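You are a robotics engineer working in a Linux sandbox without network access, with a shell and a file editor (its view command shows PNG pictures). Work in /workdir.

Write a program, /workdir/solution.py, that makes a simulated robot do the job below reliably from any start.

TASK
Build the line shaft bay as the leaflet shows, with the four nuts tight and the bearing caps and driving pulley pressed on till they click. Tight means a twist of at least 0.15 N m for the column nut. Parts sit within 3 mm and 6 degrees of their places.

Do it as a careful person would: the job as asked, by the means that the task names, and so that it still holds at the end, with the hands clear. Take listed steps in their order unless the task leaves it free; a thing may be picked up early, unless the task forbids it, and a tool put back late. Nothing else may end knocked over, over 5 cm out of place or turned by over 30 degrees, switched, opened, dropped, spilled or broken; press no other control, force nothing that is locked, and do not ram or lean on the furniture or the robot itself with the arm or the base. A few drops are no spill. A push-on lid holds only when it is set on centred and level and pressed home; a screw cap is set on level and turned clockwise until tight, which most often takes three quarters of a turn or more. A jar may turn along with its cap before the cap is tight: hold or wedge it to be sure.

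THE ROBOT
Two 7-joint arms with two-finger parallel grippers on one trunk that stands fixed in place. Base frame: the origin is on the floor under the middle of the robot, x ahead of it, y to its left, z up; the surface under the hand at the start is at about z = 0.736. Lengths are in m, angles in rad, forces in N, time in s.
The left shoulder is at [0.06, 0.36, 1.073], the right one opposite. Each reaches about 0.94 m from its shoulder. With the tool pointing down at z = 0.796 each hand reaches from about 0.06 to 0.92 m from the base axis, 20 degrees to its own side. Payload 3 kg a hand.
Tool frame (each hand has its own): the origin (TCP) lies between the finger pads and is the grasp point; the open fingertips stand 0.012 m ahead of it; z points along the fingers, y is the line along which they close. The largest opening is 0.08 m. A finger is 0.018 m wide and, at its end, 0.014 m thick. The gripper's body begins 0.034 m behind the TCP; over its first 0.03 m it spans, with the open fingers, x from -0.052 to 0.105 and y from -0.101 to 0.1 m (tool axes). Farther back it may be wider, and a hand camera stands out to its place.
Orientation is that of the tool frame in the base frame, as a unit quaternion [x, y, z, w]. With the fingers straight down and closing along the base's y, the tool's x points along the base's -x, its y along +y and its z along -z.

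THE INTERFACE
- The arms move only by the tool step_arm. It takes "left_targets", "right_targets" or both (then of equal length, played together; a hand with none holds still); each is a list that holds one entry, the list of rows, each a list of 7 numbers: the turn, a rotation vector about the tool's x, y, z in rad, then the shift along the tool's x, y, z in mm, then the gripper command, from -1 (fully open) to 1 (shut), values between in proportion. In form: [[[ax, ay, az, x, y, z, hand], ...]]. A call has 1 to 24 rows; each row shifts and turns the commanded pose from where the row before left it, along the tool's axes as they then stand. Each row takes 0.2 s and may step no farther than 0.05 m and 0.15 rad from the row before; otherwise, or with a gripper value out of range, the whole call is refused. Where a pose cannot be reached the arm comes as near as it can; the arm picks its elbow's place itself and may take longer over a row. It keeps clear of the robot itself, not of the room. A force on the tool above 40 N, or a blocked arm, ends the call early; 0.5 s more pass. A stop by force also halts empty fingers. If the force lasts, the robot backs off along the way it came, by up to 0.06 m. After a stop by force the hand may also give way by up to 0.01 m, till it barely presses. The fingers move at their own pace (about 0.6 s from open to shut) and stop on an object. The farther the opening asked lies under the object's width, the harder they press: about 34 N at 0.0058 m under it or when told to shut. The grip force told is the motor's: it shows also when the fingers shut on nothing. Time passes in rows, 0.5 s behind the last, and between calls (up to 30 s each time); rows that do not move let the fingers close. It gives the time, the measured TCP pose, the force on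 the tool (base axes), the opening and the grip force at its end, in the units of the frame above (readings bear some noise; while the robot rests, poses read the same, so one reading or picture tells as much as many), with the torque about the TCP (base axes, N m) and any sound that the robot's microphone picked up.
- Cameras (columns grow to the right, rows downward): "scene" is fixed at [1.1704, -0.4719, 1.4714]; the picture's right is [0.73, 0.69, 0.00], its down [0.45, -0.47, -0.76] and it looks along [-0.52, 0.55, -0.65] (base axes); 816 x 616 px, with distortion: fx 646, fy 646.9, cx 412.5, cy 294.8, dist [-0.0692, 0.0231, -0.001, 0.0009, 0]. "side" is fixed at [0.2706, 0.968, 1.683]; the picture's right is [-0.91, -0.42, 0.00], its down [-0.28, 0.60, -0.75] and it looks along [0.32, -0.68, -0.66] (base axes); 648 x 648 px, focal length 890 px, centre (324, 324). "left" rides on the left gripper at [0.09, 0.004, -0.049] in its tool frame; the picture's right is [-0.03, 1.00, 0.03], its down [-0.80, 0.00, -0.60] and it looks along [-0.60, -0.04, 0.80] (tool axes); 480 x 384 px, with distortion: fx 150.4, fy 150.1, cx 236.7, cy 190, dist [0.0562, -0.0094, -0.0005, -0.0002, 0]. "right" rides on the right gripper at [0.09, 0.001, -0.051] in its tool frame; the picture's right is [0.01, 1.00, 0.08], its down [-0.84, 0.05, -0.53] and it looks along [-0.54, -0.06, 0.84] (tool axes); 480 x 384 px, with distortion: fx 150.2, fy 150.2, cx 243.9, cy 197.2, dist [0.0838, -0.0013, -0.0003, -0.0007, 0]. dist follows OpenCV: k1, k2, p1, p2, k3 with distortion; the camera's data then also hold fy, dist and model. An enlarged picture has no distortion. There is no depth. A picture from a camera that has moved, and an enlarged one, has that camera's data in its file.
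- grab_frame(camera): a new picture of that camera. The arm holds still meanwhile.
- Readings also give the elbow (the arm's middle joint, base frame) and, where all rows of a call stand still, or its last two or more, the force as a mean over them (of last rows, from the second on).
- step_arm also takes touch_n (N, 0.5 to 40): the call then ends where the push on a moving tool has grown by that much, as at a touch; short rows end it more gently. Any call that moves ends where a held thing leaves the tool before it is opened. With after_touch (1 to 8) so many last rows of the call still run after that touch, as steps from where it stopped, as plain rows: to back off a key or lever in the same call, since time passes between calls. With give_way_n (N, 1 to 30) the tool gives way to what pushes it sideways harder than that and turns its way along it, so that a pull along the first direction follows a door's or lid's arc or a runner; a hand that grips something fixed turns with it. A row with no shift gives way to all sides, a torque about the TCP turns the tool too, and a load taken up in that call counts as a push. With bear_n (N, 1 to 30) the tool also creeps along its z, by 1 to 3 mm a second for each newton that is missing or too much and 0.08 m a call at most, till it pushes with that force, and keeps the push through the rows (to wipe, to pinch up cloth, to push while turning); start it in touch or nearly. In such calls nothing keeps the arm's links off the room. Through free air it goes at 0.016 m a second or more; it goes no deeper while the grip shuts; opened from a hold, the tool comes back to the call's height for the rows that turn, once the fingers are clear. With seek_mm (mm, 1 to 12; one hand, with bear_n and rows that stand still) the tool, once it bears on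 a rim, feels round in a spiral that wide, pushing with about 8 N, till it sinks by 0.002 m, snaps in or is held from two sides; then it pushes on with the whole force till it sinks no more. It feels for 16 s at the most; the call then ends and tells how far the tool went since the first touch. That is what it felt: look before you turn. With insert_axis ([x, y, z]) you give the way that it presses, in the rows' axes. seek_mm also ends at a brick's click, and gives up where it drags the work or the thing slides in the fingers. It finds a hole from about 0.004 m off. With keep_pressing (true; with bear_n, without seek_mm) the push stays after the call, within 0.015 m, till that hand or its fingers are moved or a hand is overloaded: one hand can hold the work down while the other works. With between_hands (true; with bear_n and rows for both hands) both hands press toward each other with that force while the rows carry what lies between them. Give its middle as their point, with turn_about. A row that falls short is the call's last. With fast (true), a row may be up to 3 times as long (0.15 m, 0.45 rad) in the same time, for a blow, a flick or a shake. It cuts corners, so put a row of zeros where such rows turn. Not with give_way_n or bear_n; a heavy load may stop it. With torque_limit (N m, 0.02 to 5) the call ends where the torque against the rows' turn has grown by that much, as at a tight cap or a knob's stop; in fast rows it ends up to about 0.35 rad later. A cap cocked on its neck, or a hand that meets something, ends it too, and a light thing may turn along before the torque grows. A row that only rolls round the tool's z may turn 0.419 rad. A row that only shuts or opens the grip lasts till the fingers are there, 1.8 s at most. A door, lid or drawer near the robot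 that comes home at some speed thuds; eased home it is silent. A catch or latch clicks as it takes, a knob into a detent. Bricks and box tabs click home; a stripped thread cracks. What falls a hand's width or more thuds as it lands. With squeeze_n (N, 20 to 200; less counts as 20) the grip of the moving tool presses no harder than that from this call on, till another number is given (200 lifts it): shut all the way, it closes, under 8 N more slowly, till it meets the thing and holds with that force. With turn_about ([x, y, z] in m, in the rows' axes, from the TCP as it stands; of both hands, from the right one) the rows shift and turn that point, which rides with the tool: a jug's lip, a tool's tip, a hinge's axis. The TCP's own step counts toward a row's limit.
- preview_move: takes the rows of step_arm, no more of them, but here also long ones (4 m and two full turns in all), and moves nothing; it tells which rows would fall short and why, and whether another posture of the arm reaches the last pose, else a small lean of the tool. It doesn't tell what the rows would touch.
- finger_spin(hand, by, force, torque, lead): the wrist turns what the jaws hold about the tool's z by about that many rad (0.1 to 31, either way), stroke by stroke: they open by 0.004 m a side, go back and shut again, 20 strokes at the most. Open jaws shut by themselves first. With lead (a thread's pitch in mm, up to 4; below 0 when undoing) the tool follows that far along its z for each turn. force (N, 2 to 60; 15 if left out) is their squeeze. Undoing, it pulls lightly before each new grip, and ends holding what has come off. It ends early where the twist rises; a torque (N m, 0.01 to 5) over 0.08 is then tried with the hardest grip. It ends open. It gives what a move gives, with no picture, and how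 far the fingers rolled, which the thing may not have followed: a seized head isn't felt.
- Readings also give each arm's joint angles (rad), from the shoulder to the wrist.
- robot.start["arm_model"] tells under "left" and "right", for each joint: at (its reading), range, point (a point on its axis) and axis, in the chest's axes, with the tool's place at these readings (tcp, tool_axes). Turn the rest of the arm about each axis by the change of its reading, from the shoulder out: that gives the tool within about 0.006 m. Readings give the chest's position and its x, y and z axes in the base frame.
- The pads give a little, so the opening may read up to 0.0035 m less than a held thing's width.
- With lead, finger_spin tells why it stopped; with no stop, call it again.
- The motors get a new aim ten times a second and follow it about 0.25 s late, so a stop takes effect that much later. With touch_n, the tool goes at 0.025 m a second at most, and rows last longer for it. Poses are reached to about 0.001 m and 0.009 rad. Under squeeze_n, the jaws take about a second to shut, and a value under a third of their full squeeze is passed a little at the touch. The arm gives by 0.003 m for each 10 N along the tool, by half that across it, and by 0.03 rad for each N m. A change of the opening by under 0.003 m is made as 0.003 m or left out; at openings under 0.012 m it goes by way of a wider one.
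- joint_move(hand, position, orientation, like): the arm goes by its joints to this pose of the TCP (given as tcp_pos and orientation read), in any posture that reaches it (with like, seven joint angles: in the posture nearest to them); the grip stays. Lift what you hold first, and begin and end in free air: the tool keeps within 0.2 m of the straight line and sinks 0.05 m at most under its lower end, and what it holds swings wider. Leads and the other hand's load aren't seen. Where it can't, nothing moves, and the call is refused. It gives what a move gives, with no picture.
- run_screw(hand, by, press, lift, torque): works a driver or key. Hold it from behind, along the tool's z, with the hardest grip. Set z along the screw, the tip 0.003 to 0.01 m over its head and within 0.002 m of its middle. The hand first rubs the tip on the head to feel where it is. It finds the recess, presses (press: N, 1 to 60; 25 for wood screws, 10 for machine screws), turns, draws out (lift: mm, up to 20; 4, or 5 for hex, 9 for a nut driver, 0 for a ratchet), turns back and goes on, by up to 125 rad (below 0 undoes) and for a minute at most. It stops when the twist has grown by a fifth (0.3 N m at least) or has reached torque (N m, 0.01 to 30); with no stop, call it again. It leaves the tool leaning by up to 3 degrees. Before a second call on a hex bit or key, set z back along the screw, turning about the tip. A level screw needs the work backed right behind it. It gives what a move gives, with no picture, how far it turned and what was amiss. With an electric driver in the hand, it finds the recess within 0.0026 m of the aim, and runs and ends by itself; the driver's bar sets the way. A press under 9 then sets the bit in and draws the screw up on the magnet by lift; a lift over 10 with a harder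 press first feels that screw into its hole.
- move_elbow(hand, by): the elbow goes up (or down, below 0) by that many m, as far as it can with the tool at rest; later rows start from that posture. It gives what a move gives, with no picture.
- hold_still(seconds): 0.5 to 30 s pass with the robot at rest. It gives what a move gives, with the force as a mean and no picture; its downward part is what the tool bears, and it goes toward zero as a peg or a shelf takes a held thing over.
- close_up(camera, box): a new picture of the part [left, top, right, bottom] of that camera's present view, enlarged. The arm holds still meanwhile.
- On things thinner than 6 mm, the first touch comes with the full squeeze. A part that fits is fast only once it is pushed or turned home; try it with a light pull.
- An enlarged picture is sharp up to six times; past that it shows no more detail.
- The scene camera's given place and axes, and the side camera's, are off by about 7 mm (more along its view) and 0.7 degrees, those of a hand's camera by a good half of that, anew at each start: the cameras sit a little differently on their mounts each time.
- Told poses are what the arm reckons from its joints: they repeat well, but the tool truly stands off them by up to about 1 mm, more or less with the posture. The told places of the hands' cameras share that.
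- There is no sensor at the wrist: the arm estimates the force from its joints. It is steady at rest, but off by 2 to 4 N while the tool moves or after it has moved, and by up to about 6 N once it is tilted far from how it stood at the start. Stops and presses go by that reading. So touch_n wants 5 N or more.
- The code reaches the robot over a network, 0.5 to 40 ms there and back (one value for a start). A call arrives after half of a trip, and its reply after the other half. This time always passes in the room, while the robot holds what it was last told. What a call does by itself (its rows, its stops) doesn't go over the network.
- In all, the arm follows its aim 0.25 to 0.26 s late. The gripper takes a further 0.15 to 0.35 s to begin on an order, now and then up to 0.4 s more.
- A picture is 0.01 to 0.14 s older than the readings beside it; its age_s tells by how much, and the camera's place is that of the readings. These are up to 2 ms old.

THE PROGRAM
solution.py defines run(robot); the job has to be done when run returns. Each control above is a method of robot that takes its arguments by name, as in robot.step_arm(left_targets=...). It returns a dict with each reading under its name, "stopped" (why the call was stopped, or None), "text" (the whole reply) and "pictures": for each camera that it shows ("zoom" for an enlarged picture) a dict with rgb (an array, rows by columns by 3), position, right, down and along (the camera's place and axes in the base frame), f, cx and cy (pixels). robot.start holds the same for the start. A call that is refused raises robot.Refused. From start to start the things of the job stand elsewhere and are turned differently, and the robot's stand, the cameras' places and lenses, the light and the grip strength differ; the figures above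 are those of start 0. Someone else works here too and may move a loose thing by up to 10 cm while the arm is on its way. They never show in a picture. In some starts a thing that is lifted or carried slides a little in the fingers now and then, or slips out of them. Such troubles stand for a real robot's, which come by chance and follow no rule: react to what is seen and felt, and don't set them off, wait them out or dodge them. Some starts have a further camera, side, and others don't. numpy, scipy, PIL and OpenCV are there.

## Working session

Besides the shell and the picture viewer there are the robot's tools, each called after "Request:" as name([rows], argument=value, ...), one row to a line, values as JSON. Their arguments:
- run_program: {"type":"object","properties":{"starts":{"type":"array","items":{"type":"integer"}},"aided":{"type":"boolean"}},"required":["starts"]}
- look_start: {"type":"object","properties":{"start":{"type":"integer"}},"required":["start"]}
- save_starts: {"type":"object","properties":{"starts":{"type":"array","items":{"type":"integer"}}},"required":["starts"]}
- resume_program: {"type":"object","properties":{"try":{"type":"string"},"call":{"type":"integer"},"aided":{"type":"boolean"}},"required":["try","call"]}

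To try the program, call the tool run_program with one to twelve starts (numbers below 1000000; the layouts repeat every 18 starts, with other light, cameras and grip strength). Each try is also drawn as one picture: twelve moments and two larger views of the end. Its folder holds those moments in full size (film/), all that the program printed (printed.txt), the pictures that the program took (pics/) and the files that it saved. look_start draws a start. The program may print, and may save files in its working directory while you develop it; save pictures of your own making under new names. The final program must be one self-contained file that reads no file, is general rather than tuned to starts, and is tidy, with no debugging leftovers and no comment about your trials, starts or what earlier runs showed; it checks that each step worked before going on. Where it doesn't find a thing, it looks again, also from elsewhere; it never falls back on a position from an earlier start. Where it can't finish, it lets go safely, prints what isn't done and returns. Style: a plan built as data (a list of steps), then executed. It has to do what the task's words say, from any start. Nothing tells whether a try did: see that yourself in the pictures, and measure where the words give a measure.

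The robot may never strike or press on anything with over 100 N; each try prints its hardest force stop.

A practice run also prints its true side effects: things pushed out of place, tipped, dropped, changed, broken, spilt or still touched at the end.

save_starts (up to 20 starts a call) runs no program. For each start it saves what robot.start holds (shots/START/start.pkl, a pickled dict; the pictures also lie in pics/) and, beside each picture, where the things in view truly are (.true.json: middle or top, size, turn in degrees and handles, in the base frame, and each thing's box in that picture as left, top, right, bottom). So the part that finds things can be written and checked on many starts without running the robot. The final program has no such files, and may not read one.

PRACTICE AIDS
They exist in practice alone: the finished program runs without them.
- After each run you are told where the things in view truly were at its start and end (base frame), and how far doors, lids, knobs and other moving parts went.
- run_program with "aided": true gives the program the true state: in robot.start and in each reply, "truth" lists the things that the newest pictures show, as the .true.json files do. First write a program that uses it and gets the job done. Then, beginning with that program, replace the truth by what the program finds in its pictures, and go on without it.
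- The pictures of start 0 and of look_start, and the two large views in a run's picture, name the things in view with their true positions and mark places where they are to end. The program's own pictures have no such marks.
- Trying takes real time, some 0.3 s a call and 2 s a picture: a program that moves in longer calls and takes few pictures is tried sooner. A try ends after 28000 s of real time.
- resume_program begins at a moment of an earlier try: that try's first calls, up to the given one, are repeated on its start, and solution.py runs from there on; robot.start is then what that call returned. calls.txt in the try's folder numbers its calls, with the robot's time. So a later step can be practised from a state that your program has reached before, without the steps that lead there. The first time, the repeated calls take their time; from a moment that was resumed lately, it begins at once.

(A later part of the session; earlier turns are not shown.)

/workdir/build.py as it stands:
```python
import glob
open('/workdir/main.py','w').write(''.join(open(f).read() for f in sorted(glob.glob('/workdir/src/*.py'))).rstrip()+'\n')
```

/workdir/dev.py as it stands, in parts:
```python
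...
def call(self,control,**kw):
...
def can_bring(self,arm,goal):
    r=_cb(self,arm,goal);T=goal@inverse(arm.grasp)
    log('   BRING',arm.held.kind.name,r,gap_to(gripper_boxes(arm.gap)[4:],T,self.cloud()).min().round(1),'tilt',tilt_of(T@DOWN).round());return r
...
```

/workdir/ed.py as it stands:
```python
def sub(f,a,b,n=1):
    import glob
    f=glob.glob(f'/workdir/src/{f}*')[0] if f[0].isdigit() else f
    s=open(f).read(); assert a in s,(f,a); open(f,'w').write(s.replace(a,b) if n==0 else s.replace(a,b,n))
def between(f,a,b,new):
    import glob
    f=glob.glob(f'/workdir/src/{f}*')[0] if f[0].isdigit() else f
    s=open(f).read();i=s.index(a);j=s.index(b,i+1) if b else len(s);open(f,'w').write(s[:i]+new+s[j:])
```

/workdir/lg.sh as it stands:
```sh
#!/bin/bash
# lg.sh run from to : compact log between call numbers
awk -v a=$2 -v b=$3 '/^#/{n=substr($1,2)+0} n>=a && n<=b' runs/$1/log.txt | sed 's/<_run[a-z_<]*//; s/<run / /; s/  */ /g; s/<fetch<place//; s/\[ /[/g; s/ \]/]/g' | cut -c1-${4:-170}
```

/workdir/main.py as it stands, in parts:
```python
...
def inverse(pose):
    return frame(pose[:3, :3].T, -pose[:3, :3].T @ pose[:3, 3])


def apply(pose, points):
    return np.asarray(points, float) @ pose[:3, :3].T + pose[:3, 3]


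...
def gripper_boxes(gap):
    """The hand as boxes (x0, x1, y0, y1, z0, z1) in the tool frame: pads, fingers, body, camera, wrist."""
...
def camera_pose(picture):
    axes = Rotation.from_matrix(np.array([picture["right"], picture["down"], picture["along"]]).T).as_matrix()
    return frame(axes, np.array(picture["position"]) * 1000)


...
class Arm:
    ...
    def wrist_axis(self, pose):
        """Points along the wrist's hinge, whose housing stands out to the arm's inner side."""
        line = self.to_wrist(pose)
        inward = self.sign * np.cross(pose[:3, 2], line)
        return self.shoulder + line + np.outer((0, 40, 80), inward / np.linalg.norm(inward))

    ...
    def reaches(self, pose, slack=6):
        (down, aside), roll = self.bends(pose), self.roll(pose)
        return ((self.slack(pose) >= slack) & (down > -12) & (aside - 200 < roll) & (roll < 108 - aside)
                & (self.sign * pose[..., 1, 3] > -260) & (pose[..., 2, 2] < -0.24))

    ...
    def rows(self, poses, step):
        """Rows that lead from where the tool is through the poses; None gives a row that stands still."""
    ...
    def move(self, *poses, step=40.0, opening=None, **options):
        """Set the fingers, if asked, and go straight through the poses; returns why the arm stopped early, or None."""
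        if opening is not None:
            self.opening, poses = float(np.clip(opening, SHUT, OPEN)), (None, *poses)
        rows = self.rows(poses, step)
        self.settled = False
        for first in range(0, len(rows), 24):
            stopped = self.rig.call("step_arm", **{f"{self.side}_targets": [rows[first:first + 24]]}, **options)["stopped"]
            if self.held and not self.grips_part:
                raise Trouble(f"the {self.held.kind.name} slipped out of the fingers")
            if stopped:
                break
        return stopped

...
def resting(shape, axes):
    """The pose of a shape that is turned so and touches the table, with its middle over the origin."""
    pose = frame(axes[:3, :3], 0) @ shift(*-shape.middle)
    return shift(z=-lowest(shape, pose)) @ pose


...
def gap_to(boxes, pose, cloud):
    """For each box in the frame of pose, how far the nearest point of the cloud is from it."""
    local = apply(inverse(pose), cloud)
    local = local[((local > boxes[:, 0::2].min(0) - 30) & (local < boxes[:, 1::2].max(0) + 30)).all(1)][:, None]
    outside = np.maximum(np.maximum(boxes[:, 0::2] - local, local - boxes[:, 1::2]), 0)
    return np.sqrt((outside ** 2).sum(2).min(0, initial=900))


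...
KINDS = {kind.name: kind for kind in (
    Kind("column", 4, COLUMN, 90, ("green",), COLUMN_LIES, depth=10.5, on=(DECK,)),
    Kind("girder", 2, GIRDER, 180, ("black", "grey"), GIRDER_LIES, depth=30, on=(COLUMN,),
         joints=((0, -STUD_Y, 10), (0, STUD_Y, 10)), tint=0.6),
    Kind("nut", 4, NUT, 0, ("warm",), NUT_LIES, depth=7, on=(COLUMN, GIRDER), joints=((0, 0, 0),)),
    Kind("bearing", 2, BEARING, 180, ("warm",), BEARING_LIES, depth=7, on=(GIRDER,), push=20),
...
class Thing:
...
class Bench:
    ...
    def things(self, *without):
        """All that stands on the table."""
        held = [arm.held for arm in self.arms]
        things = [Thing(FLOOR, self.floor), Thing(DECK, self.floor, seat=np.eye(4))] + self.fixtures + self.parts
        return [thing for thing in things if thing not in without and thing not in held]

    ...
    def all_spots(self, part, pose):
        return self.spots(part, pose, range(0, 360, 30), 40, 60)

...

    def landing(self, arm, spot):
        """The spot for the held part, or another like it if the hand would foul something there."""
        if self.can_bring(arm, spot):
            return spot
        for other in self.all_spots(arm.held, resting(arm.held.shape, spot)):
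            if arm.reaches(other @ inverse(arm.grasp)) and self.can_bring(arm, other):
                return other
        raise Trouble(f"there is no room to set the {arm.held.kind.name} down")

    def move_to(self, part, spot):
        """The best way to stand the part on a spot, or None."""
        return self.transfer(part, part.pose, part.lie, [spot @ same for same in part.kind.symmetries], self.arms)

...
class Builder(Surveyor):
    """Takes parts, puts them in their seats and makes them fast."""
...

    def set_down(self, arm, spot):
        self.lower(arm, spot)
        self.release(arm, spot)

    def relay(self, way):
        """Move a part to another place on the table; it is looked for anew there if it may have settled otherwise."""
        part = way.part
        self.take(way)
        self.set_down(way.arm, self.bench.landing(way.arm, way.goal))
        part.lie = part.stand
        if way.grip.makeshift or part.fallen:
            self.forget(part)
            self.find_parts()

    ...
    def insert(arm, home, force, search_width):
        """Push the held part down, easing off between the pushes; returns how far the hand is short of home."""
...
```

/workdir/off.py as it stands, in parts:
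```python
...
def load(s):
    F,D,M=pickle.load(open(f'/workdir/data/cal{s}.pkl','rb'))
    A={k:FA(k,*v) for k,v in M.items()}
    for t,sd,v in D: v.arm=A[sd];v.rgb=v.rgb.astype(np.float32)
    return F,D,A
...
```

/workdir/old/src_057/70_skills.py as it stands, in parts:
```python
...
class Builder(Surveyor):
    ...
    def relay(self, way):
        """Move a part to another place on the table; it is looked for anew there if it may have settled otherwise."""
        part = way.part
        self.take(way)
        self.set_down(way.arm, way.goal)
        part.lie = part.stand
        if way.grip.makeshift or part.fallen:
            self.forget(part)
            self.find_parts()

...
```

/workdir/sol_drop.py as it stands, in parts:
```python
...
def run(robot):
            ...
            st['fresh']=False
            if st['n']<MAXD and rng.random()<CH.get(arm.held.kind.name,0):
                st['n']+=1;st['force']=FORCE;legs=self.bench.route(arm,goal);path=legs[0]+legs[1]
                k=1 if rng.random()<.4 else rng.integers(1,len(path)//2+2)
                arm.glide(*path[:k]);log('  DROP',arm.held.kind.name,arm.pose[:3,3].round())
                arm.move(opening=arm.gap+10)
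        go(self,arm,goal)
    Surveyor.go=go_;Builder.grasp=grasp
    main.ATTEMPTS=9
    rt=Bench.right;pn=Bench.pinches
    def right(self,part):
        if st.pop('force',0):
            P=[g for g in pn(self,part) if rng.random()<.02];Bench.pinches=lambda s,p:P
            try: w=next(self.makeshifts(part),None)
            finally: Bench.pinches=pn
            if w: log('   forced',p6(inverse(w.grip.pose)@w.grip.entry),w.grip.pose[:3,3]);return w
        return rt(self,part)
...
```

```bash
cd /workdir && cp main.py solution.py; for s in 165 166 167 168 169; do echo "== $s"; grep -h "BRING\|forced\|DROP\|^!!\|stopped\|PINCH" runs/060_start$s/log.txt | grep -v "True 30.0\|no hand" | cut -c1-190 | sed 's/  */ /g'; done
```

```text
== 165
#126 t148 step r grasp<grasp<take p[ 879. -298. 879.7] F[-0.1 0.9 -3.1] M-0.21 g5.6/39 stopped in row 3 (right hand): the held thing left the tool; the commanded pose is now the measure
!! far left column: the column slipped out of the fingers
 BRING column True 21.6 tilt 30.0
 DROP column [ 622. -213. 1010.]
!! far left column: the column slipped out of the fingers
 forced [ -0.51 -2.14 -0. -0. 0. -14. ] [ 5.96 -3.58 32.37]
 TAKE column 1 right w17 cost31 PINCH [ 672. -208. 784.] yaw-165 tilt0 roll-181 bend[33. 0.] slack171 -> [ 686. -266. 778.] yaw31 tilt0 roll-22 bend[33. 0.] slack167
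 BRING column True 15.4 tilt 8.0
#211 t336 step r lower<set_down<relay {'touch_n': 6} p[ 685.4 -266.2 777.3] F[-1.2 2.5 0.5] M-0.24 g16.7/39 stopped in row 4 (right hand): the force on the tool changed by as much as was 
 forced landing
 forced landing
 BRING column True 8.5 tilt 71.0
#285 t446 step r lower<set_down<relay {'touch_n': 6} p[640.5 -60. 793.4] F[ 0.9 2.5 -0.9] M-0.37 g16.4/39 stopped in row 3 (right hand): the force on the tool changed by as much as was ask
 BRING column True 23.0 tilt 29.0
 DROP column [ 699. 77. 1011.]
!! far left column: the column slipped out of the fingers
 forced [ -0.91 -1.08 -0.33 14.36 0. -39.47] [9.35 0. 7.77]
 TAKE column 1 left w28 cost84 PINCH [713. 64. 772.] yaw18 tilt20 roll39 bend[68. 12.] slack29 -> [644. -1. 772.] yaw-90 tilt20 roll-53 bend[55. 16.] slack73
 forced landing
 BRING column False 5.4 tilt 48.0
 BRING column False 0.2 tilt 48.0
 BRING column False 0.0 tilt 48.0
 BRING column False 0.0 tilt 48.0
 BRING column False 0.0 tilt 48.0
 BRING column False 0.0 tilt 48.0
 BRING column False 0.0 tilt 48.0
 BRING column False 0.0 tilt 48.0
 BRING column False 5.3 tilt 48.0
 BRING column False 0.0 tilt 48.0
 BRING column False 0.0 tilt 48.0
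 BRING column False 0.0 tilt 48.0
 BRING column False 0.0 tilt 48.0
 BRING column False 11.5 tilt 48.0
 BRING column False 0.0 tilt 48.0
 BRING column False 0.0 tilt 48.0
 BRING column False 0.0 tilt 48.0
 BRING column False 13.3 tilt 48.0
 BRING column False 19.5 tilt 48.0
 BRING column False 0.0 tilt 48.0
 BRING column False 0.0 tilt 48.0
 BRING column False 0.0 tilt 48.0
 BRING column False 0.0 tilt 48.0
 BRING column False 0.0 tilt 48.0
 BRING column False 0.0 tilt 48.0
 BRING column False 0.0 tilt 48.0
 BRING column False 0.0 tilt 48.0
 BRING column False 0.0 tilt 48.0
 BRING column False 8.9 tilt 48.0
 BRING column False 0.0 tilt 48.0
 BRING column False 0.0 tilt 48.0
 BRING column False 8.3 tilt 48.0
 BRING column False 3.2 tilt 48.0
 BRING column False 0.0 tilt 48.0
 BRING column False 28.2 tilt 48.0
 BRING column False 4.0 tilt 48.0
 BRING column False 8.3 tilt 48.0
 BRING column False 16.9 tilt 48.0
 BRING column False 30.0 tilt 48.0
 BRING column False 0.0 tilt 48.0
 BRING column False 2.0 tilt 48.0
 BRING column False 0.0 tilt 48.0
 BRING column False 0.0 tilt 48.0
!! far left column: there is no room to set the column down
#355 t564 step l lower<set_down<let_go p[668. 91. 798.8] F[-2. 2.8 0.3] M0.35 g29.5/39 left hand out of reach, approached as far as the arm can: row 1 (row 1: the arm is stretched; sh
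 BRING column True 22.0 tilt 30.0
 forced landing
 DROP column [850. 65. 895.]
!! far right column: the column slipped out of the fingers
 forced [ 0.83 3.4 0.15 2.43 -0. -13.79] [ 8.38 -0.04 31.33]
 TAKE column 1 left w20 cost36 PINCH [705. 89. 771.] yaw-31 tilt10 roll-8 bend[58. 1.] slack66 -> [689. 126. 770.] yaw30 tilt10 roll48 bend[47. 8.] slack106
 forced landing
 forced landing
 BRING column True 8.7 tilt 71.0
#487 t778 step r lower<set_down<relay {'touch_n': 6} p[641.7 -59.9 793.7] F[ 0.3 3.7 -0.9] M-0.53 g16.4/39 stopped in row 3 (right hand): the force on the tool changed by as much as was ask
 BRING girder True 13.4 tilt 19.0
 BRING girder True 9.9 tilt 0.0
!! right girder: the girder is not where it was
 BRING girder True 20.2 tilt 1.0
== 166
#178 t215 step r go_<travel<line_up p[ 851.1 -121.6 933.7] F[ 1.2 -0.3 -1.3] M0.12 g0.0/26 J[-0.1 0.9 0.4 1.3 -0.3 0.5 -0.2] | stopped in row 3 (right hand): the held thing left the to
!! far right column: the column slipped out of the fingers
 DROP column [ 877. 360. 1010.]
!! far right column: the column slipped out of the fingers
 DROP column [ 873. 324. 1011.]
!! far right column: the column slipped out of the fingers
!! FAILED 5
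== 167
 DROP column [826. -69. 933.]
!! far left column: the column slipped out of the fingers
 DROP column [ 822. -101. 935.]
!! far left column: the column slipped out of the fingers
 DROP column [ 816. -412. 932.]
!! far right column: the column slipped out of the fingers
!! near left column: the column is not where it was
 TAKE column 1 right w16 cost73 PINCH [826. -54. 771.] yaw73 tilt18 roll-51 bend[34. 1.] slack29 -> [776. -39. 770.] yaw90 tilt10 roll-68 bend[50. 9.] slack29
!! near right column: the right arm fell short of its aim
 TAKE column 1 left w5 cost66 PINCH [825. 40. 771.] yaw-88 tilt18 roll-66 bend[36. 3.] slack24 -> [789. 29. 768.] yaw-30 tilt10 roll-6 bend[43. 1.] slack32
 forced landing
 BRING column True 23.4 tilt 10.0
#349 t510 step l lower<set_down<relay {'touch_n': 6} p[612.4 52.2 767.5] F[ 2.6 4. -0.1] M0.03 g4.6/30 hardest press of base, trunk or arm so far: 34 N | stopped in row 4 (left hand): the
 BRING column True 12.2 tilt 71.0
#391 t586 step l lower<set_down<relay {'touch_n': 6} p[655.9 48.6 852.5] F[ 3.1 1.3 -1.2] M-0.38 g24.0/30 hardest press of base, trunk or arm so far: 34 N | stopped in row 4 (left hand): t
 BRING girder True 18.7 tilt 0.0
 BRING girder True 20.1 tilt 0.0
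!! right girder: the girder is not where it was
 forced landing
 BRING girder True 21.0 tilt 0.0
 BRING girder True 20.3 tilt 0.0
== 168
 DROP column [829. 154. 930.]
!! far left column: the column slipped out of the fingers
 DROP column [ 913. -196. 930.]
!! far right column: the column slipped out of the fingers
#246 t335 step r lower<set_down<relay {'touch_n': 6} p[ 680. -216.4 847.5] F[0.2 1.3 0.4] M-0.08 g24.1/32 stopped in row 3 (right hand): the force on the tool changed by as much as was ask
 BRING column True 10.0 tilt 20.0
 DROP column [880. 273. 930.]
!! near left column: the column slipped out of the fingers
 forced landing
 BRING column False 0.4 tilt 38.0
 BRING column True 7.9 tilt 38.0
#343 t480 step l lower<set_down<relay {'touch_n': 6} p[578.6 -20.2 760.4] F[-1.3 0. 2.5] M-0.27 g28.1/31 stopped in row 5 (left hand): the force on the tool changed by as much as was aske
 forced landing
 BRING column True 22.3 tilt 72.0
#370 t525 step l go<go_<travel p[612.6 38.7 841.7] F[-0.8 -1.4 1. ] M-0.31 g0.0/25 J[ 0.1 0.6 0.4 1.8 0.2 0.7 -1.8] | stopped in row 2 (left hand): the held thing left the tool; the 
!! near left column: the column slipped out of the fingers
 forced landing
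 BRING column False 0.0 tilt 72.0
 BRING column False 0.0 tilt 72.0
 BRING column True 8.1 tilt 72.0
 BRING column True 7.6 tilt 1.0
 TAKE column 1 left w28 cost115 PINCH [877. 139. 768.] yaw161 tilt30 roll-184 bend[18. 2.] slack31 -> [679. 203. 768.] yaw-30 tilt30 roll-13 bend[78. 7.] slack52
 forced landing
 BRING column True 12.9 tilt 30.0
#473 t688 step l go<go_<travel p[877.5 140.5 870.3] F[1.4 0.1 1.9] M-0.21 g0.0/25 J[ 0.1 1. 0.2 1.2 -0.3 0.4 -3.1] | stopped in row 3 (left hand): the held thing left the tool; the com
!! near right column: the column slipped out of the fingers
!! FAILED 5
== 169
 DROP column [ 699. -436. 919.]
!! far left column: the column slipped out of the fingers
 forced [ 0.72 3.04 -0.13 -2.43 0. -13.79] [ 8.22 0.02 25.3 ]
 TAKE column 1 right w28 cost65 PINCH [ 739. -464. 757.] yaw-9 tilt10 roll0 bend[23. 0.] slack141 -> [ 587. -228. 757.] yaw60 tilt10 roll-48 bend[10. 7.] slack272
 BRING column True 11.5 tilt 27.0
 forced landing
 BRING column True 21.7 tilt 71.0
 DROP column [621. 58. 918.]
!! far left column: the column slipped out of the fingers
 BRING column True 11.4 tilt 20.0
 DROP column [812. -66. 922.]
!! near left column: the column slipped out of the fingers
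 BRING column True 10.4 tilt 10.0
 BRING column True 9.0 tilt 1.0
 forced landing
 BRING girder True 19.0 tilt 0.0
 BRING girder True 20.2 tilt 0.0
 BRING girder True 19.9 tilt 20.0
 BRING girder True 20.5 tilt 0.0
```

```bash
cd /workdir && ./lg.sh 060_start167 312 326 330 | grep -v "fit[0-9]" | cut -c1-330; ./lg.sh 060_start165 349 358 260 | grep -v "fit[0-9]"; grep -l "hardest press of base" runs/0[45]*/log.txt | wc -l; grep -o -m1 -H "hardest press of base, trunk or arm so far: [0-9]* N" runs/0[45]*/log.txt | sed 's/hardest.*far//'
```

```text
#312 t447 step l go<go_<rest p[620.2 559. 1058.5] F[2.7 -0.5 -1.3] M-0.08 g30.6/0 J[0. 0.2 -0.4 1.9 0.1 1.1 -0.4]
#313 t451 step r go<go_<travel p[818.7 -52. 1057.7] F[1.3 -0.4 -1.4] M0.15 g31.5/0 J[0.1 0.8 0.6 1. -0.5 1.1 -0.7]
#314 t455 step r go<go_<travel p[819.1 -52.3 851.5] F[-0.1 0.3 -0.6] M-0.01 g31.5/0 J[0.1 1.1 0.5 1.2 -0.6 0.7 -0.6]
#315 t456 step r reach<take<take p[819. -52.3 851.3] F[0.4 0.1 -1.2] M0.10 g31.5/0 
#316 t457 hold r look<sight<reach p[819. -52.3 851.3] F[0.3 0.1 -1.1] M0.08 g31.5/0 
#318 t459 step r reach<take<take p[817.1 -51.6 804.1] F[0. 0.2 0.5] M-0.02 g31.5/0 
#319 t460 hold r look<sight<reach p[817.1 -51.9 804.1] F[0. 0.2 0.3] M-0.03 g31.5/0 
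#321 t461 step r arrive<reach<take p[827.9 -52.7 775.2] F[-0.1 -0.3 -0.9] M0.13 g31.6/0 the right wrist leant on something, up to 17 N
#322 t462 step r arrive<reach<take p[827.5 -53.5 774.8] F[0.3 1.1 -1.5] M0.02 g31.5/0 the right wrist leant on something, up to 25 N
#323 t463 step r arrive<reach<take p[827.7 -53.4 774.6] F[0.6 1.4 -0.1] M0.03 g31.5/0 the right wrist leant on something, up to 31 N | hardest press of base, trunk or arm so far: 31 N
!! near right column: the right arm fell short of its aim
#324 t465 step r let_go<recover p[814.4 -51.2 801.6] F[-0.2 0.1 -0.4] M-0.10 g39.5/0 the right wrist leant on something, up to 34 N | hardest press of base, trunk or arm so far: 34 N
 TAKE column 1 left w5 cost66 PINCH [825. 40. 771.] yaw-88 tilt18 roll-66 bend[36. 3.] slack24 -> [789. 29. 768.] yaw-30 tilt10 roll-6 bend[43. 1.] slack32
#325 t476 step r go<go_<rest p[814. -50.8 1058.8] F[0.2 -0.1 -0.2] M0.09 g39.5/0 J[0.1 0.8 0.6 1.1 -0.5 1.1 -0.7] | hardest press of base, trunk or arm so far: 34 N
#326 t480 step r go<go_<rest p[620.3 -559.9 1060.2] F[-0.6 0.6 0.4] M-0.04 g39.5/0 J[-0.6 0.2 0.3 1.9 -0. 1.1 -0.3] | hardest press of base, trunk or arm so far: 34 N
#349 t558 step l let_go<recover p[713.6 65.1 837.6] F[-0.1 2. -4.3] M-0.01 g29.8/39 
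#350 t560 step l go<go_<travel p[664.8 88.4 838.] F[1.5 2.9 -2.8] M0.21 g29.8/39 J[0.1 1.3 0.4 0.7 0.1 1.9 0.7]
#351 t562 step l go<go_<travel p[664.2 91.1 800.] F[-0.1 2.7 31.7] M-0.01 g29.5/39 J[0.1 1.3 0.4 0.7 0.1 1.8 0.7]
#352 t562 hold l sight_held<lower<set_down p[664.5 91.1 799.8] F[0.8 3.7 32.9] M-0.02 g29.5/39 
#355 t564 step l lower<set_down<let_go p[668. 91. 798.8] F[-2. 2.8 0.3] M0.35 g29.5/39 left hand out of reach, approached as far as the arm can: row 1 (row 1: the arm is stretched; short by 0.007 m and 0.017 rad) | stopped in row 2 (left hand): the force on th
#356 t566 step l release<let_go<recover p[668.4 90.9 798.6] F[-1.3 1.8 -0.9] M0.29 g41.5/0 
#357 t567 step l release<let_go<recover p[668.4 92.9 843.8] F[0.1 1.5 -3.4] M-0.05 g41.5/0 
#358 t568 step l go<go_<travel p[665.2 93.7 987.9] F[0.2 1. -1.3] M0.02 g41.5/0 J[0.1 1.1 0.5 0.7 0.2 2. 0.8]
0
```

```bash
cd /workdir && grep -c "leant on" runs/0[3456]*/log.txt | grep -v ":0"; grep -h "leant on" runs/0[345]*/log.txt | cut -c1-230 | head; ./lg.sh 060_start167 305 312 200 | grep TAKE; python3 - <<'EOF'
import pickle,numpy as np,sys
sys.path.insert(0,'/workdir')
import main
from main import *
np.set_printoptions(precision=1,suppress=True,linewidth=200)
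st=pickle.load(open('/workdir/states/167_5.pkl','rb'));s0=pickle.load(open('/workdir/shots/0/start.pkl','rb'))
class R: start=s0
B=Builder(R());b=B.bench;b.floor,b.table,b.top=st['floor'],st['table'],st['top']
b.parts=[Thing(KINDS[k].shape,p,KINDS[k],KINDS[k].lies[sum(l)],s) for k,p,s,*l in st['parts']];b.fixtures=[Thing(getattr(main,k),p) for k,p in st['fix']]
for a,d in zip(B.arms,st['arms']): vars(a).update(d);a.held=None
import json
arm=B.arms[1];T=camera_pose(json.load(open('/workdir/runs/060_start167/raw/320.json')))@inverse(arm.mount);T[:3,3]=(827.7,-53.4,774.6)
W=arm.wrist_axis(T);print(T[:3,2],W)
for t in b.things():
    d=cdist(W,t.cloud).min(1)
    if d.min()<130:
        tip=apply(t.pose,(0,0,133.6));print(t.kind and t.kind.name,tip,d,gap_to(gripper_boxes(31),T,t.cloud),apply(inverse(T),tip))
        inward=(W[1]-W[0])/40;z=T[:3,2];x=np.cross(inward,z);x*=np.sign(x@(T[:3,3]-W[0]));print('wrist frame (to flange, inward, along tool)',np.array([x,inward,z])@(tip-W[0]))
EOF
```

```text
runs/060_start167/log.txt:4
 TAKE column 1 right w16 cost73 PINCH [826. -54. 771.] yaw73 tilt18 roll-51 bend[34. 1.] slack29 -> [776. -39. 770.] yaw90 tilt10 roll-68 bend[50. 9.] slack29
[ 0.3  0.1 -1. ] [[ 689.4 -106.1  943.9]
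 [ 674.2  -69.1  943.1]
 [ 659.1  -32.1  942.3]]
column [ 724.5 -133.7  902.1] [ 60.2  89.8 125.2] [30.  30.  30.  30.  30.  30.  30.  24.4] [  79.3   40.1 -159.6]
wrist frame (to flange, inward, along tool) [  7.7 -38.   47.4]
```

```bash
cd /workdir && cat t12.sh && cat > e_.py <<'EOF'
from ed import *
sub('40','np.outer((0, 40, 80), inward','np.outer((-25, 10, 45, 80), inward')
sub('40','''            stopped = self.rig.call("step_arm", **{f"{self.side}_targets": [rows[first:first + 24]]}, **options)["stopped"]
''','''            reply = self.rig.call("step_arm", **{f"{self.side}_targets": [rows[first:first + 24]]}, **options)
            stopped = "it leant on something" if "leant on" in reply["text"] else reply["stopped"]
''')
between('50','    def landing(self','    def move_to','''    def landing(self, arm, spot):
        """The spot for the held part, or else one where the hand fouls nothing; if need be, for the part as it hangs."""
        part = arm.held
        others = (other for axes in (spot, arm.pose @ arm.grasp) for other in self.all_spots(part, resting(part.shape, axes)))
        return next((goal for goal in itertools.chain([spot], others)
                     if arm.reaches(goal @ inverse(arm.grasp), 0) and self.can_bring(arm, goal)), spot)

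''')
sub('70','self.set_down(way.arm, self.bench.landing(way.arm, way.goal))','self.set_down(way.arm, way.goal)')
sub('70','''    def set_down(self, arm, spot):
''','''    def set_down(self, arm, spot):
        spot = self.bench.landing(arm, spot)
''')
EOF
python3 e_.py && python3 build.py && timeout 560 sh t12.sh 2>&1 | tail -20 | cut -c1-200
```

```text
python3 t12.py 0 1 2 3 4 5 6 7 8 > v/t12a.txt & python3 t12.py 9 10 11 12 13 14 15 16 17 > v/t12b.txt; wait
python3 - <<'P'
import difflib
for f in 'ab':
    for o,n in zip(open(f'v/t12{f}0.txt'),open(f'v/t12{f}.txt')):
        o,n=o.split()[:-1],n.split()[:-1]
        d=[f"{' '.join(o[a:b])} => {' '.join(n[c:e])}" for t,a,b,c,e in difflib.SequenceMatcher(None,o,n).get_opcodes() if t!='equal']
        if d: print(o[0],' | '.join(d))
P
```

```bash
cd /workdir && wc -l v/t12a.txt v/t12b.txt && ls -l --time-style=full-iso v/t12a.txt | cut -c25- && awk 'length>130' main.py | wc -l; cp -r src old/src_061; sed -e "s/^CH=.*/CH={'column':.3,'girder':.3,'nut':.15,'bearing':.3,'cap':.3};LASTSTEP=99;MAXD=3;FORCE=0/" -e "s/^    main.ATTEMPTS=9/    lu=Builder.line_up;seen=set()\n    def line_up(self,arm,kind,seat):\n        if kind.name not in seen and rng.random()<.4:\n            seen.add(kind.name);raise Trouble('forced put-back')\n        return lu(self,arm,kind,seat)\n    Builder.line_up=line_up/" sol_drop.py > solution.py; grep -c "forced put-back" solution.py
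```

```text
   9 v/t12a.txt
   9 v/t12b.txt
  18 total
 1658 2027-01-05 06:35:36.093673072 +0000 v/t12a.txt
0
1
```

Request:
run_program(starts=[174,175,176,177,178,179])

```text
start 174: the program ran to its end; ended at 2229 s after 1439 calls; force stops 0; side effects: none; picture: runs/061_start174/film.png
truly, at the start (base frame, m): bay floor middle [0.802, 0.139, 0.764], turned -94.0 degrees; bay column middle [0.793, 0.332, 0.816], turned -47.0 degrees; bay column middle [0.788, 0.447, 0.816], turned -79.0 degrees; bay column middle [0.869, -0.055, 0.816], turned -80.0 degrees; bay column middle [0.935, -0.113, 0.816], turned -102.0 degrees; bay girder middle [0.7, 0.475, 0.761], turned -62.0 degrees; shaft bearing middle [0.627, 0.359, 0.764], turned -71.0 degrees; bay girder middle [0.58, 0.614, 0.761], turned -86.0 degrees; shaft bearing middle [0.575, 0.282, 0.764], turned 101.0 degrees; line shaft middle [0.811, -0.175, 0.782], turned -173.0 degrees; column nut middle [0.657, 0.158, 0.757], turned -63.0 degrees; column nut middle [0.6, 0.247, 0.757], turned -97.0 degrees; column nut middle [0.567, 0.114, 0.757], turned -110.0 degrees; column nut middle [0.754, -0.031, 0.757], turned -35.0 degrees; bearing cap middle [0.644, 0.198, 0.761], turned -78.0 degrees; bearing cap middle [0.733, 0.399, 0.761], turned 98.0 degrees
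truly, at the end (base frame, m): bay floor middle [0.802, 0.139, 0.764], turned -94.0 degrees; bay column middle [0.862, 0.211, 0.836], turned -5.0 degrees; bay column middle [0.851, 0.061, 0.836], turned 85.0 degrees; bay column middle [0.753, 0.218, 0.836], turned -5.0 degrees; bay column middle [0.742, 0.068, 0.836], turned -95.0 degrees; bay girder middle [0.808, 0.214, 0.886], turned -93.0 degrees; shaft bearing middle [0.809, 0.214, 0.905], turned -93.0 degrees; bay girder middle [0.797, 0.064, 0.886], turned -93.0 degrees; shaft bearing middle [0.797, 0.064, 0.905], turned 86.0 degrees; line shaft middle [0.801, 0.126, 0.907], turned -4.0 degrees; column nut middle [0.862, 0.21, 0.898], turned -69.0 degrees; column nut middle [0.753, 0.218, 0.898], turned -118.0 degrees; column nut middle [0.742, 0.068, 0.898], turned -132.0 degrees; column nut middle [0.851, 0.061, 0.898], turned 52.0 degrees; bearing cap middle [0.797, 0.064, 0.925], turned -95.0 degrees; bearing cap middle [0.809, 0.214, 0.925], turned 88.0 degrees
198 far right column: the column slipped out of the fingers
361 near left column: forced put-back
386 near left column: the column slipped out of the fingers
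521 left girder: forced put-back
524 left girder: the girder slipped out of the fingers
940 near right nut: forced put-back
1071 right bearing: forced put-back
1195 right cap: the cap is not where it was
1215 right cap: forced put-back
calls 1439 real 2280

start 175: the program ran to its end; ended at 1923 s after 1379 calls; force stops 0; side effects: none; picture: runs/061_start175/film.png
truly, at the start (base frame, m): bay floor middle [0.75, -0.132, 0.754], turned -79.0 degrees; bay column middle [0.784, 0.083, 0.805], turned -104.0 degrees; bay column middle [0.917, 0.078, 0.805], turned -88.0 degrees; bay column middle [0.895, -0.272, 0.805], turned -71.0 degrees; bay column middle [0.851, -0.385, 0.805], turned -95.0 degrees; bay girder middle [0.709, 0.2, 0.75], turned -101.0 degrees; shaft bearing middle [0.691, 0.09, 0.753], turned -80.0 degrees; bay girder middle [0.664, 0.286, 0.75], turned -84.0 degrees; shaft bearing middle [0.859, 0.199, 0.753], turned -73.0 degrees; line shaft middle [0.672, -0.419, 0.771], turned -170.0 degrees; column nut middle [0.547, -0.09, 0.747], turned -132.0 degrees; column nut middle [0.634, 0.04, 0.747], turned -121.0 degrees; column nut middle [0.588, -0.127, 0.747], turned -116.0 degrees; column nut middle [0.614, -0.217, 0.747], turned -128.0 degrees; bearing cap middle [0.562, -0.014, 0.75], turned -99.0 degrees; bearing cap middle [0.571, 0.103, 0.75], turned -91.0 degrees
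truly, at the end (base frame, m): bay floor middle [0.75, -0.132, 0.754], turned -79.0 degrees; bay column middle [0.682, -0.068, 0.825], turned -171.0 degrees; bay column middle [0.71, -0.216, 0.825], turned -81.0 degrees; bay column middle [0.79, -0.048, 0.825], turned -81.0 degrees; bay column middle [0.817, -0.195, 0.825], turned 10.0 degrees; bay girder middle [0.737, -0.059, 0.875], turned -79.0 degrees; shaft bearing middle [0.737, -0.059, 0.894], turned -79.0 degrees; bay girder middle [0.763, -0.206, 0.875], turned 102.0 degrees; shaft bearing middle [0.764, -0.206, 0.894], turned -79.0 degrees; line shaft middle [0.753, -0.145, 0.896], turned -170.0 degrees; column nut middle [0.71, -0.216, 0.887], turned -168.0 degrees; column nut middle [0.79, -0.048, 0.887], turned -171.0 degrees; column nut middle [0.682, -0.068, 0.887], turned -138.0 degrees; column nut middle [0.817, -0.195, 0.887], turned -149.0 degrees; bearing cap middle [0.764, -0.206, 0.914], turned -79.0 degrees; bearing cap middle [0.737, -0.059, 0.914], turned -79.0 degrees
142 far left column: the column slipped out of the fingers
241 far right column: the column slipped out of the fingers
305 far right column: forced put-back
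308 far right column: the column slipped out of the fingers
443 near right column: the column slipped out of the fingers
622 far left nut: forced put-back
962 right bearing: the bearing slipped out of the fingers
1011 right bearing: forced put-back
1064 line shaft: forced put-back
1162 right cap: forced put-back
calls 1379 real 1905

start 176: the program ran to its end; ended at 2115 s after 1435 calls; force stops 0; side effects: none; picture: runs/061_start176/film.png
truly, at the start (base frame, m): bay floor middle [0.759, -0.131, 0.756], turned -94.0 degrees; bay column middle [0.888, 0.051, 0.808], turned -119.0 degrees; bay column middle [0.932, 0.147, 0.808], turned -147.0 degrees; bay column middle [0.842, -0.383, 0.808], turned -73.0 degrees; bay column middle [0.866, -0.465, 0.808], turned -59.0 degrees; bay girder middle [0.731, 0.226, 0.752], turned -99.0 degrees; shaft bearing middle [0.632, 0.055, 0.755], turned 89.0 degrees; bay girder middle [0.815, 0.31, 0.752], turned -75.0 degrees; shaft bearing middle [0.62, 0.108, 0.755], turned -100.0 degrees; line shaft middle [0.692, -0.404, 0.774], turned 146.0 degrees; column nut middle [0.596, -0.03, 0.749], turned -113.0 degrees; column nut middle [0.597, -0.098, 0.749], turned -96.0 degrees; column nut middle [0.602, -0.175, 0.749], turned -61.0 degrees; column nut middle [0.56, -0.181, 0.749], turned -88.0 degrees; bearing cap middle [0.832, 0.137, 0.753], turned 112.0 degrees; bearing cap middle [0.787, 0.102, 0.753], turned -81.0 degrees
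truly, at the end (base frame, m): bay floor middle [0.759, -0.132, 0.756], turned -94.0 degrees; bay column middle [0.71, -0.053, 0.828], turned 174.0 degrees; bay column middle [0.699, -0.203, 0.828], turned 175.0 degrees; bay column middle [0.809, -0.211, 0.828], turned 175.0 degrees; bay column middle [0.82, -0.061, 0.828], turned -95.0 degrees; bay girder middle [0.766, -0.057, 0.877], turned -94.0 degrees; shaft bearing middle [0.766, -0.057, 0.896], turned 87.0 degrees; bay girder middle [0.754, -0.207, 0.877], turned 87.0 degrees; shaft bearing middle [0.753, -0.207, 0.896], turned -94.0 degrees; line shaft middle [0.758, -0.146, 0.899], turned 175.0 degrees; column nut middle [0.71, -0.053, 0.89], turned -119.0 degrees; column nut middle [0.82, -0.061, 0.89], turned -129.0 degrees; column nut middle [0.809, -0.211, 0.89], turned -81.0 degrees; column nut middle [0.699, -0.203, 0.89], turned -109.0 degrees; bearing cap middle [0.753, -0.207, 0.916], turned 86.0 degrees; bearing cap middle [0.766, -0.057, 0.916], turned -93.0 degrees
136 far left column: the column slipped out of the fingers
273 far right column: the column slipped out of the fingers
368 near left column: the column slipped out of the fingers
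489 right girder: the girder is not where it was
555 right girder: forced put-back
757 far right nut: forced put-back
1028 right bearing: forced put-back
1084 line shaft: forced put-back
1148 left cap: forced put-back
calls 1435 real 2110

start 177: the program ran to its end; ended at 2130 s after 1526 calls; force stops 0; side effects: none; picture: runs/061_start177/film.png
truly, at the start (base frame, m): bay floor middle [0.717, -0.124, 0.758], turned -109.0 degrees; bay column middle [0.812, 0.088, 0.81], turned -62.0 degrees; bay column middle [0.907, 0.127, 0.81], turned -136.0 degrees; bay column middle [0.819, -0.327, 0.81], turned -88.0 degrees; bay column middle [0.84, -0.404, 0.81], turned -113.0 degrees; bay girder middle [0.776, 0.18, 0.754], turned -82.0 degrees; shaft bearing middle [0.824, 0.008, 0.757], turned -109.0 degrees; bay girder middle [0.67, 0.295, 0.754], turned -145.0 degrees; shaft bearing middle [0.764, 0.058, 0.757], turned -81.0 degrees; line shaft middle [0.669, -0.456, 0.776], turned 151.0 degrees; column nut middle [0.557, -0.091, 0.751], turned -82.0 degrees; column nut middle [0.686, 0.075, 0.751], turned -117.0 degrees; column nut middle [0.582, -0.057, 0.751], turned -73.0 degrees; column nut middle [0.612, -0.282, 0.751], turned -118.0 degrees; bearing cap middle [0.612, -0.001, 0.755], turned -103.0 degrees; bearing cap middle [0.637, 0.044, 0.755], turned -76.0 degrees
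truly, at the end (base frame, m): bay floor middle [0.717, -0.124, 0.758], turned -109.0 degrees; bay column middle [0.793, -0.07, 0.83], turned -110.0 degrees; bay column middle [0.641, -0.178, 0.83], turned 160.0 degrees; bay column middle [0.689, -0.035, 0.83], turned 70.0 degrees; bay column middle [0.745, -0.213, 0.83], turned -20.0 degrees; bay girder middle [0.742, -0.052, 0.879], turned -108.0 degrees; shaft bearing middle [0.742, -0.051, 0.899], turned -108.0 degrees; bay girder middle [0.693, -0.196, 0.879], turned 72.0 degrees; shaft bearing middle [0.693, -0.196, 0.898], turned 72.0 degrees; line shaft middle [0.714, -0.134, 0.901], turned 161.0 degrees; column nut middle [0.641, -0.178, 0.892], turned -138.0 degrees; column nut middle [0.794, -0.069, 0.892], turned -150.0 degrees; column nut middle [0.69, -0.034, 0.892], turned -96.0 degrees; column nut middle [0.745, -0.213, 0.892], turned 172.0 degrees; bearing cap middle [0.742, -0.051, 0.919], turned -108.0 degrees; bearing cap middle [0.693, -0.196, 0.918], turned 70.0 degrees
227 far right column: the column slipped out of the fingers
258 far right column: forced put-back
278 far right column: the column slipped out of the fingers
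311 far right column: the column slipped out of the fingers
401 far right column: the column slipped out of the fingers
424 far right column: the column slipped out of the fingers
697 far left nut: forced put-back
1094 line shaft: forced put-back
1151 left cap: the cap is not where it was
1178 left cap: the cap slipped out of the fingers
1244 right cap: forced put-back
1435 driving pulley: the pulley does not go onto the shaft
calls 1526 real 2066

start 178: the program ran to its end; ended at 1872 s after 1284 calls; force stops 0; side effects: none; picture: runs/061_start178/film.png
truly, at the start (base frame, m): bay floor middle [0.719, -0.096, 0.764], turned -93.0 degrees; bay column middle [0.861, 0.118, 0.816], turned -135.0 degrees; bay column middle [0.857, 0.185, 0.816], turned -134.0 degrees; bay column middle [0.759, -0.298, 0.816], turned -106.0 degrees; bay column middle [0.891, -0.348, 0.816], turned -110.0 degrees; bay girder middle [0.767, 0.234, 0.76], turned -86.0 degrees; shaft bearing middle [0.695, 0.097, 0.763], turned -72.0 degrees; bay girder middle [0.768, 0.341, 0.76], turned -116.0 degrees; shaft bearing middle [0.573, 0.078, 0.763], turned 75.0 degrees; line shaft middle [0.699, -0.441, 0.781], turned 141.0 degrees; column nut middle [0.562, -0.069, 0.757], turned -131.0 degrees; column nut middle [0.564, 0.018, 0.757], turned -59.0 degrees; column nut middle [0.646, -0.253, 0.757], turned -109.0 degrees; column nut middle [0.586, -0.253, 0.757], turned -110.0 degrees; bearing cap middle [0.632, 0.088, 0.761], turned -82.0 degrees; bearing cap middle [0.679, 0.185, 0.761], turned 113.0 degrees
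truly, at the end (base frame, m): bay floor middle [0.719, -0.096, 0.764], turned -93.0 degrees; bay column middle [0.668, -0.019, 0.836], turned 176.0 degrees; bay column middle [0.778, -0.024, 0.836], turned 177.0 degrees; bay column middle [0.661, -0.169, 0.836], turned -94.0 degrees; bay column middle [0.77, -0.174, 0.836], turned -93.0 degrees; bay girder middle [0.724, -0.022, 0.885], turned -92.0 degrees; shaft bearing middle [0.724, -0.022, 0.904], turned -93.0 degrees; bay girder middle [0.716, -0.171, 0.885], turned 89.0 degrees; shaft bearing middle [0.716, -0.171, 0.904], turned 89.0 degrees; line shaft middle [0.719, -0.11, 0.906], turned 177.0 degrees; column nut middle [0.778, -0.024, 0.898], turned -155.0 degrees; column nut middle [0.668, -0.019, 0.898], turned -68.0 degrees; column nut middle [0.77, -0.174, 0.898], turned 170.0 degrees; column nut middle [0.661, -0.169, 0.898], turned -134.0 degrees; bearing cap middle [0.724, -0.022, 0.924], turned -94.0 degrees; bearing cap middle [0.716, -0.171, 0.924], turned -91.0 degrees
148 far left column: the column slipped out of the fingers
177 far left column: the column slipped out of the fingers
205 far left column: the column slipped out of the fingers
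310 near left column: forced put-back
815 near right nut: forced put-back
calls 1284 real 1844

start 179: the program ran to its end; ended at 2013 s after 1433 calls; force stops 0; side effects: none; picture: runs/061_start179/film.png
truly, at the start (base frame, m): bay floor middle [0.717, -0.168, 0.752], turned -90.0 degrees; bay column middle [0.808, 0.046, 0.804], turned -91.0 degrees; bay column middle [0.899, -0.025, 0.804], turned -82.0 degrees; bay column middle [0.826, -0.387, 0.804], turned -102.0 degrees; bay column middle [0.887, -0.434, 0.804], turned -69.0 degrees; bay girder middle [0.736, 0.17, 0.748], turned -88.0 degrees; shaft bearing middle [0.747, 0.105, 0.752], turned -126.0 degrees; bay girder middle [0.763, 0.224, 0.748], turned -95.0 degrees; shaft bearing middle [0.565, 0.068, 0.752], turned -71.0 degrees; line shaft middle [0.697, -0.425, 0.77], turned -178.0 degrees; column nut middle [0.584, -0.15, 0.745], turned -63.0 degrees; column nut middle [0.555, -0.027, 0.745], turned -67.0 degrees; column nut middle [0.559, -0.213, 0.745], turned -122.0 degrees; column nut middle [0.527, -0.246, 0.745], turned -74.0 degrees; bearing cap middle [0.696, 0.043, 0.749], turned -72.0 degrees; bearing cap middle [0.625, 0.074, 0.749], turned -123.0 degrees
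truly, at the end (base frame, m): bay floor middle [0.717, -0.168, 0.752], turned -90.0 degrees; bay column middle [0.771, -0.243, 0.824], turned -91.0 degrees; bay column middle [0.662, -0.093, 0.824], turned -92.0 degrees; bay column middle [0.772, -0.093, 0.824], turned -91.0 degrees; bay column middle [0.662, -0.243, 0.824], turned -92.0 degrees; bay girder middle [0.718, -0.093, 0.873], turned -89.0 degrees; shaft bearing middle [0.718, -0.244, 0.893], turned -90.0 degrees; bay girder middle [0.717, -0.243, 0.873], turned -90.0 degrees; shaft bearing middle [0.718, -0.093, 0.893], turned -90.0 degrees; line shaft middle [0.717, -0.18, 0.895], turned 180.0 degrees; column nut middle [0.772, -0.093, 0.886], turned -108.0 degrees; column nut middle [0.662, -0.093, 0.886], turned -83.0 degrees; column nut middle [0.662, -0.243, 0.886], turned -143.0 degrees; column nut middle [0.771, -0.243, 0.886], turned -90.0 degrees; bearing cap middle [0.718, -0.244, 0.913], turned -90.0 degrees; bearing cap middle [0.718, -0.093, 0.913], turned -90.0 degrees
192 far right column: the column slipped out of the fingers
217 far right column: forced put-back
452 left girder: forced put-back
579 far left nut: forced put-back
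674 far right nut: the nut slipped out of the fingers
701 far right nut: the nut slipped out of the fingers
1198 right cap: forced put-back
1341 driving pulley: the pulley slipped out of the fingers
calls 1433 real 1980
```

```bash
cd /workdir && python3 build.py && cp main.py solution.py && python3 -c "import ast,sys; ast.parse(open('solution.py').read()); print('ok')" && wc -l solution.py && diff -r src old/src_061 && echo same; grep -n "open(\|pickle\|np.load\|imread\|imwrite\|truth" solution.py | head
```

```text
ok
2084 solution.py
same
```

```bash
cd /workdir && cat ok.sh; cat t12.sh
```

```text
for d in runs/$1_*; do echo -n "${d##*start}:$(grep -c 'heard: snap' $d/log.txt)/$(grep -c thud $d/log.txt)/$(grep -c FAILED $d/log.txt) "; done; echo
python3 t12.py 0 1 2 3 4 5 6 7 8 > v/t12a.txt & python3 t12.py 9 10 11 12 13 14 15 16 17 > v/t12b.txt; wait
python3 - <<'P'
import difflib
for f in 'ab':
    for o,n in zip(open(f'v/t12{f}0.txt'),open(f'v/t12{f}.txt')):
        o,n=o.split()[:-1],n.split()[:-1]
        d=[f"{' '.join(o[a:b])} => {' '.join(n[c:e])}" for t,a,b,c,e in difflib.SequenceMatcher(None,o,n).get_opcodes() if t!='equal']
        if d: print(o[0],' | '.join(d))
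P
```

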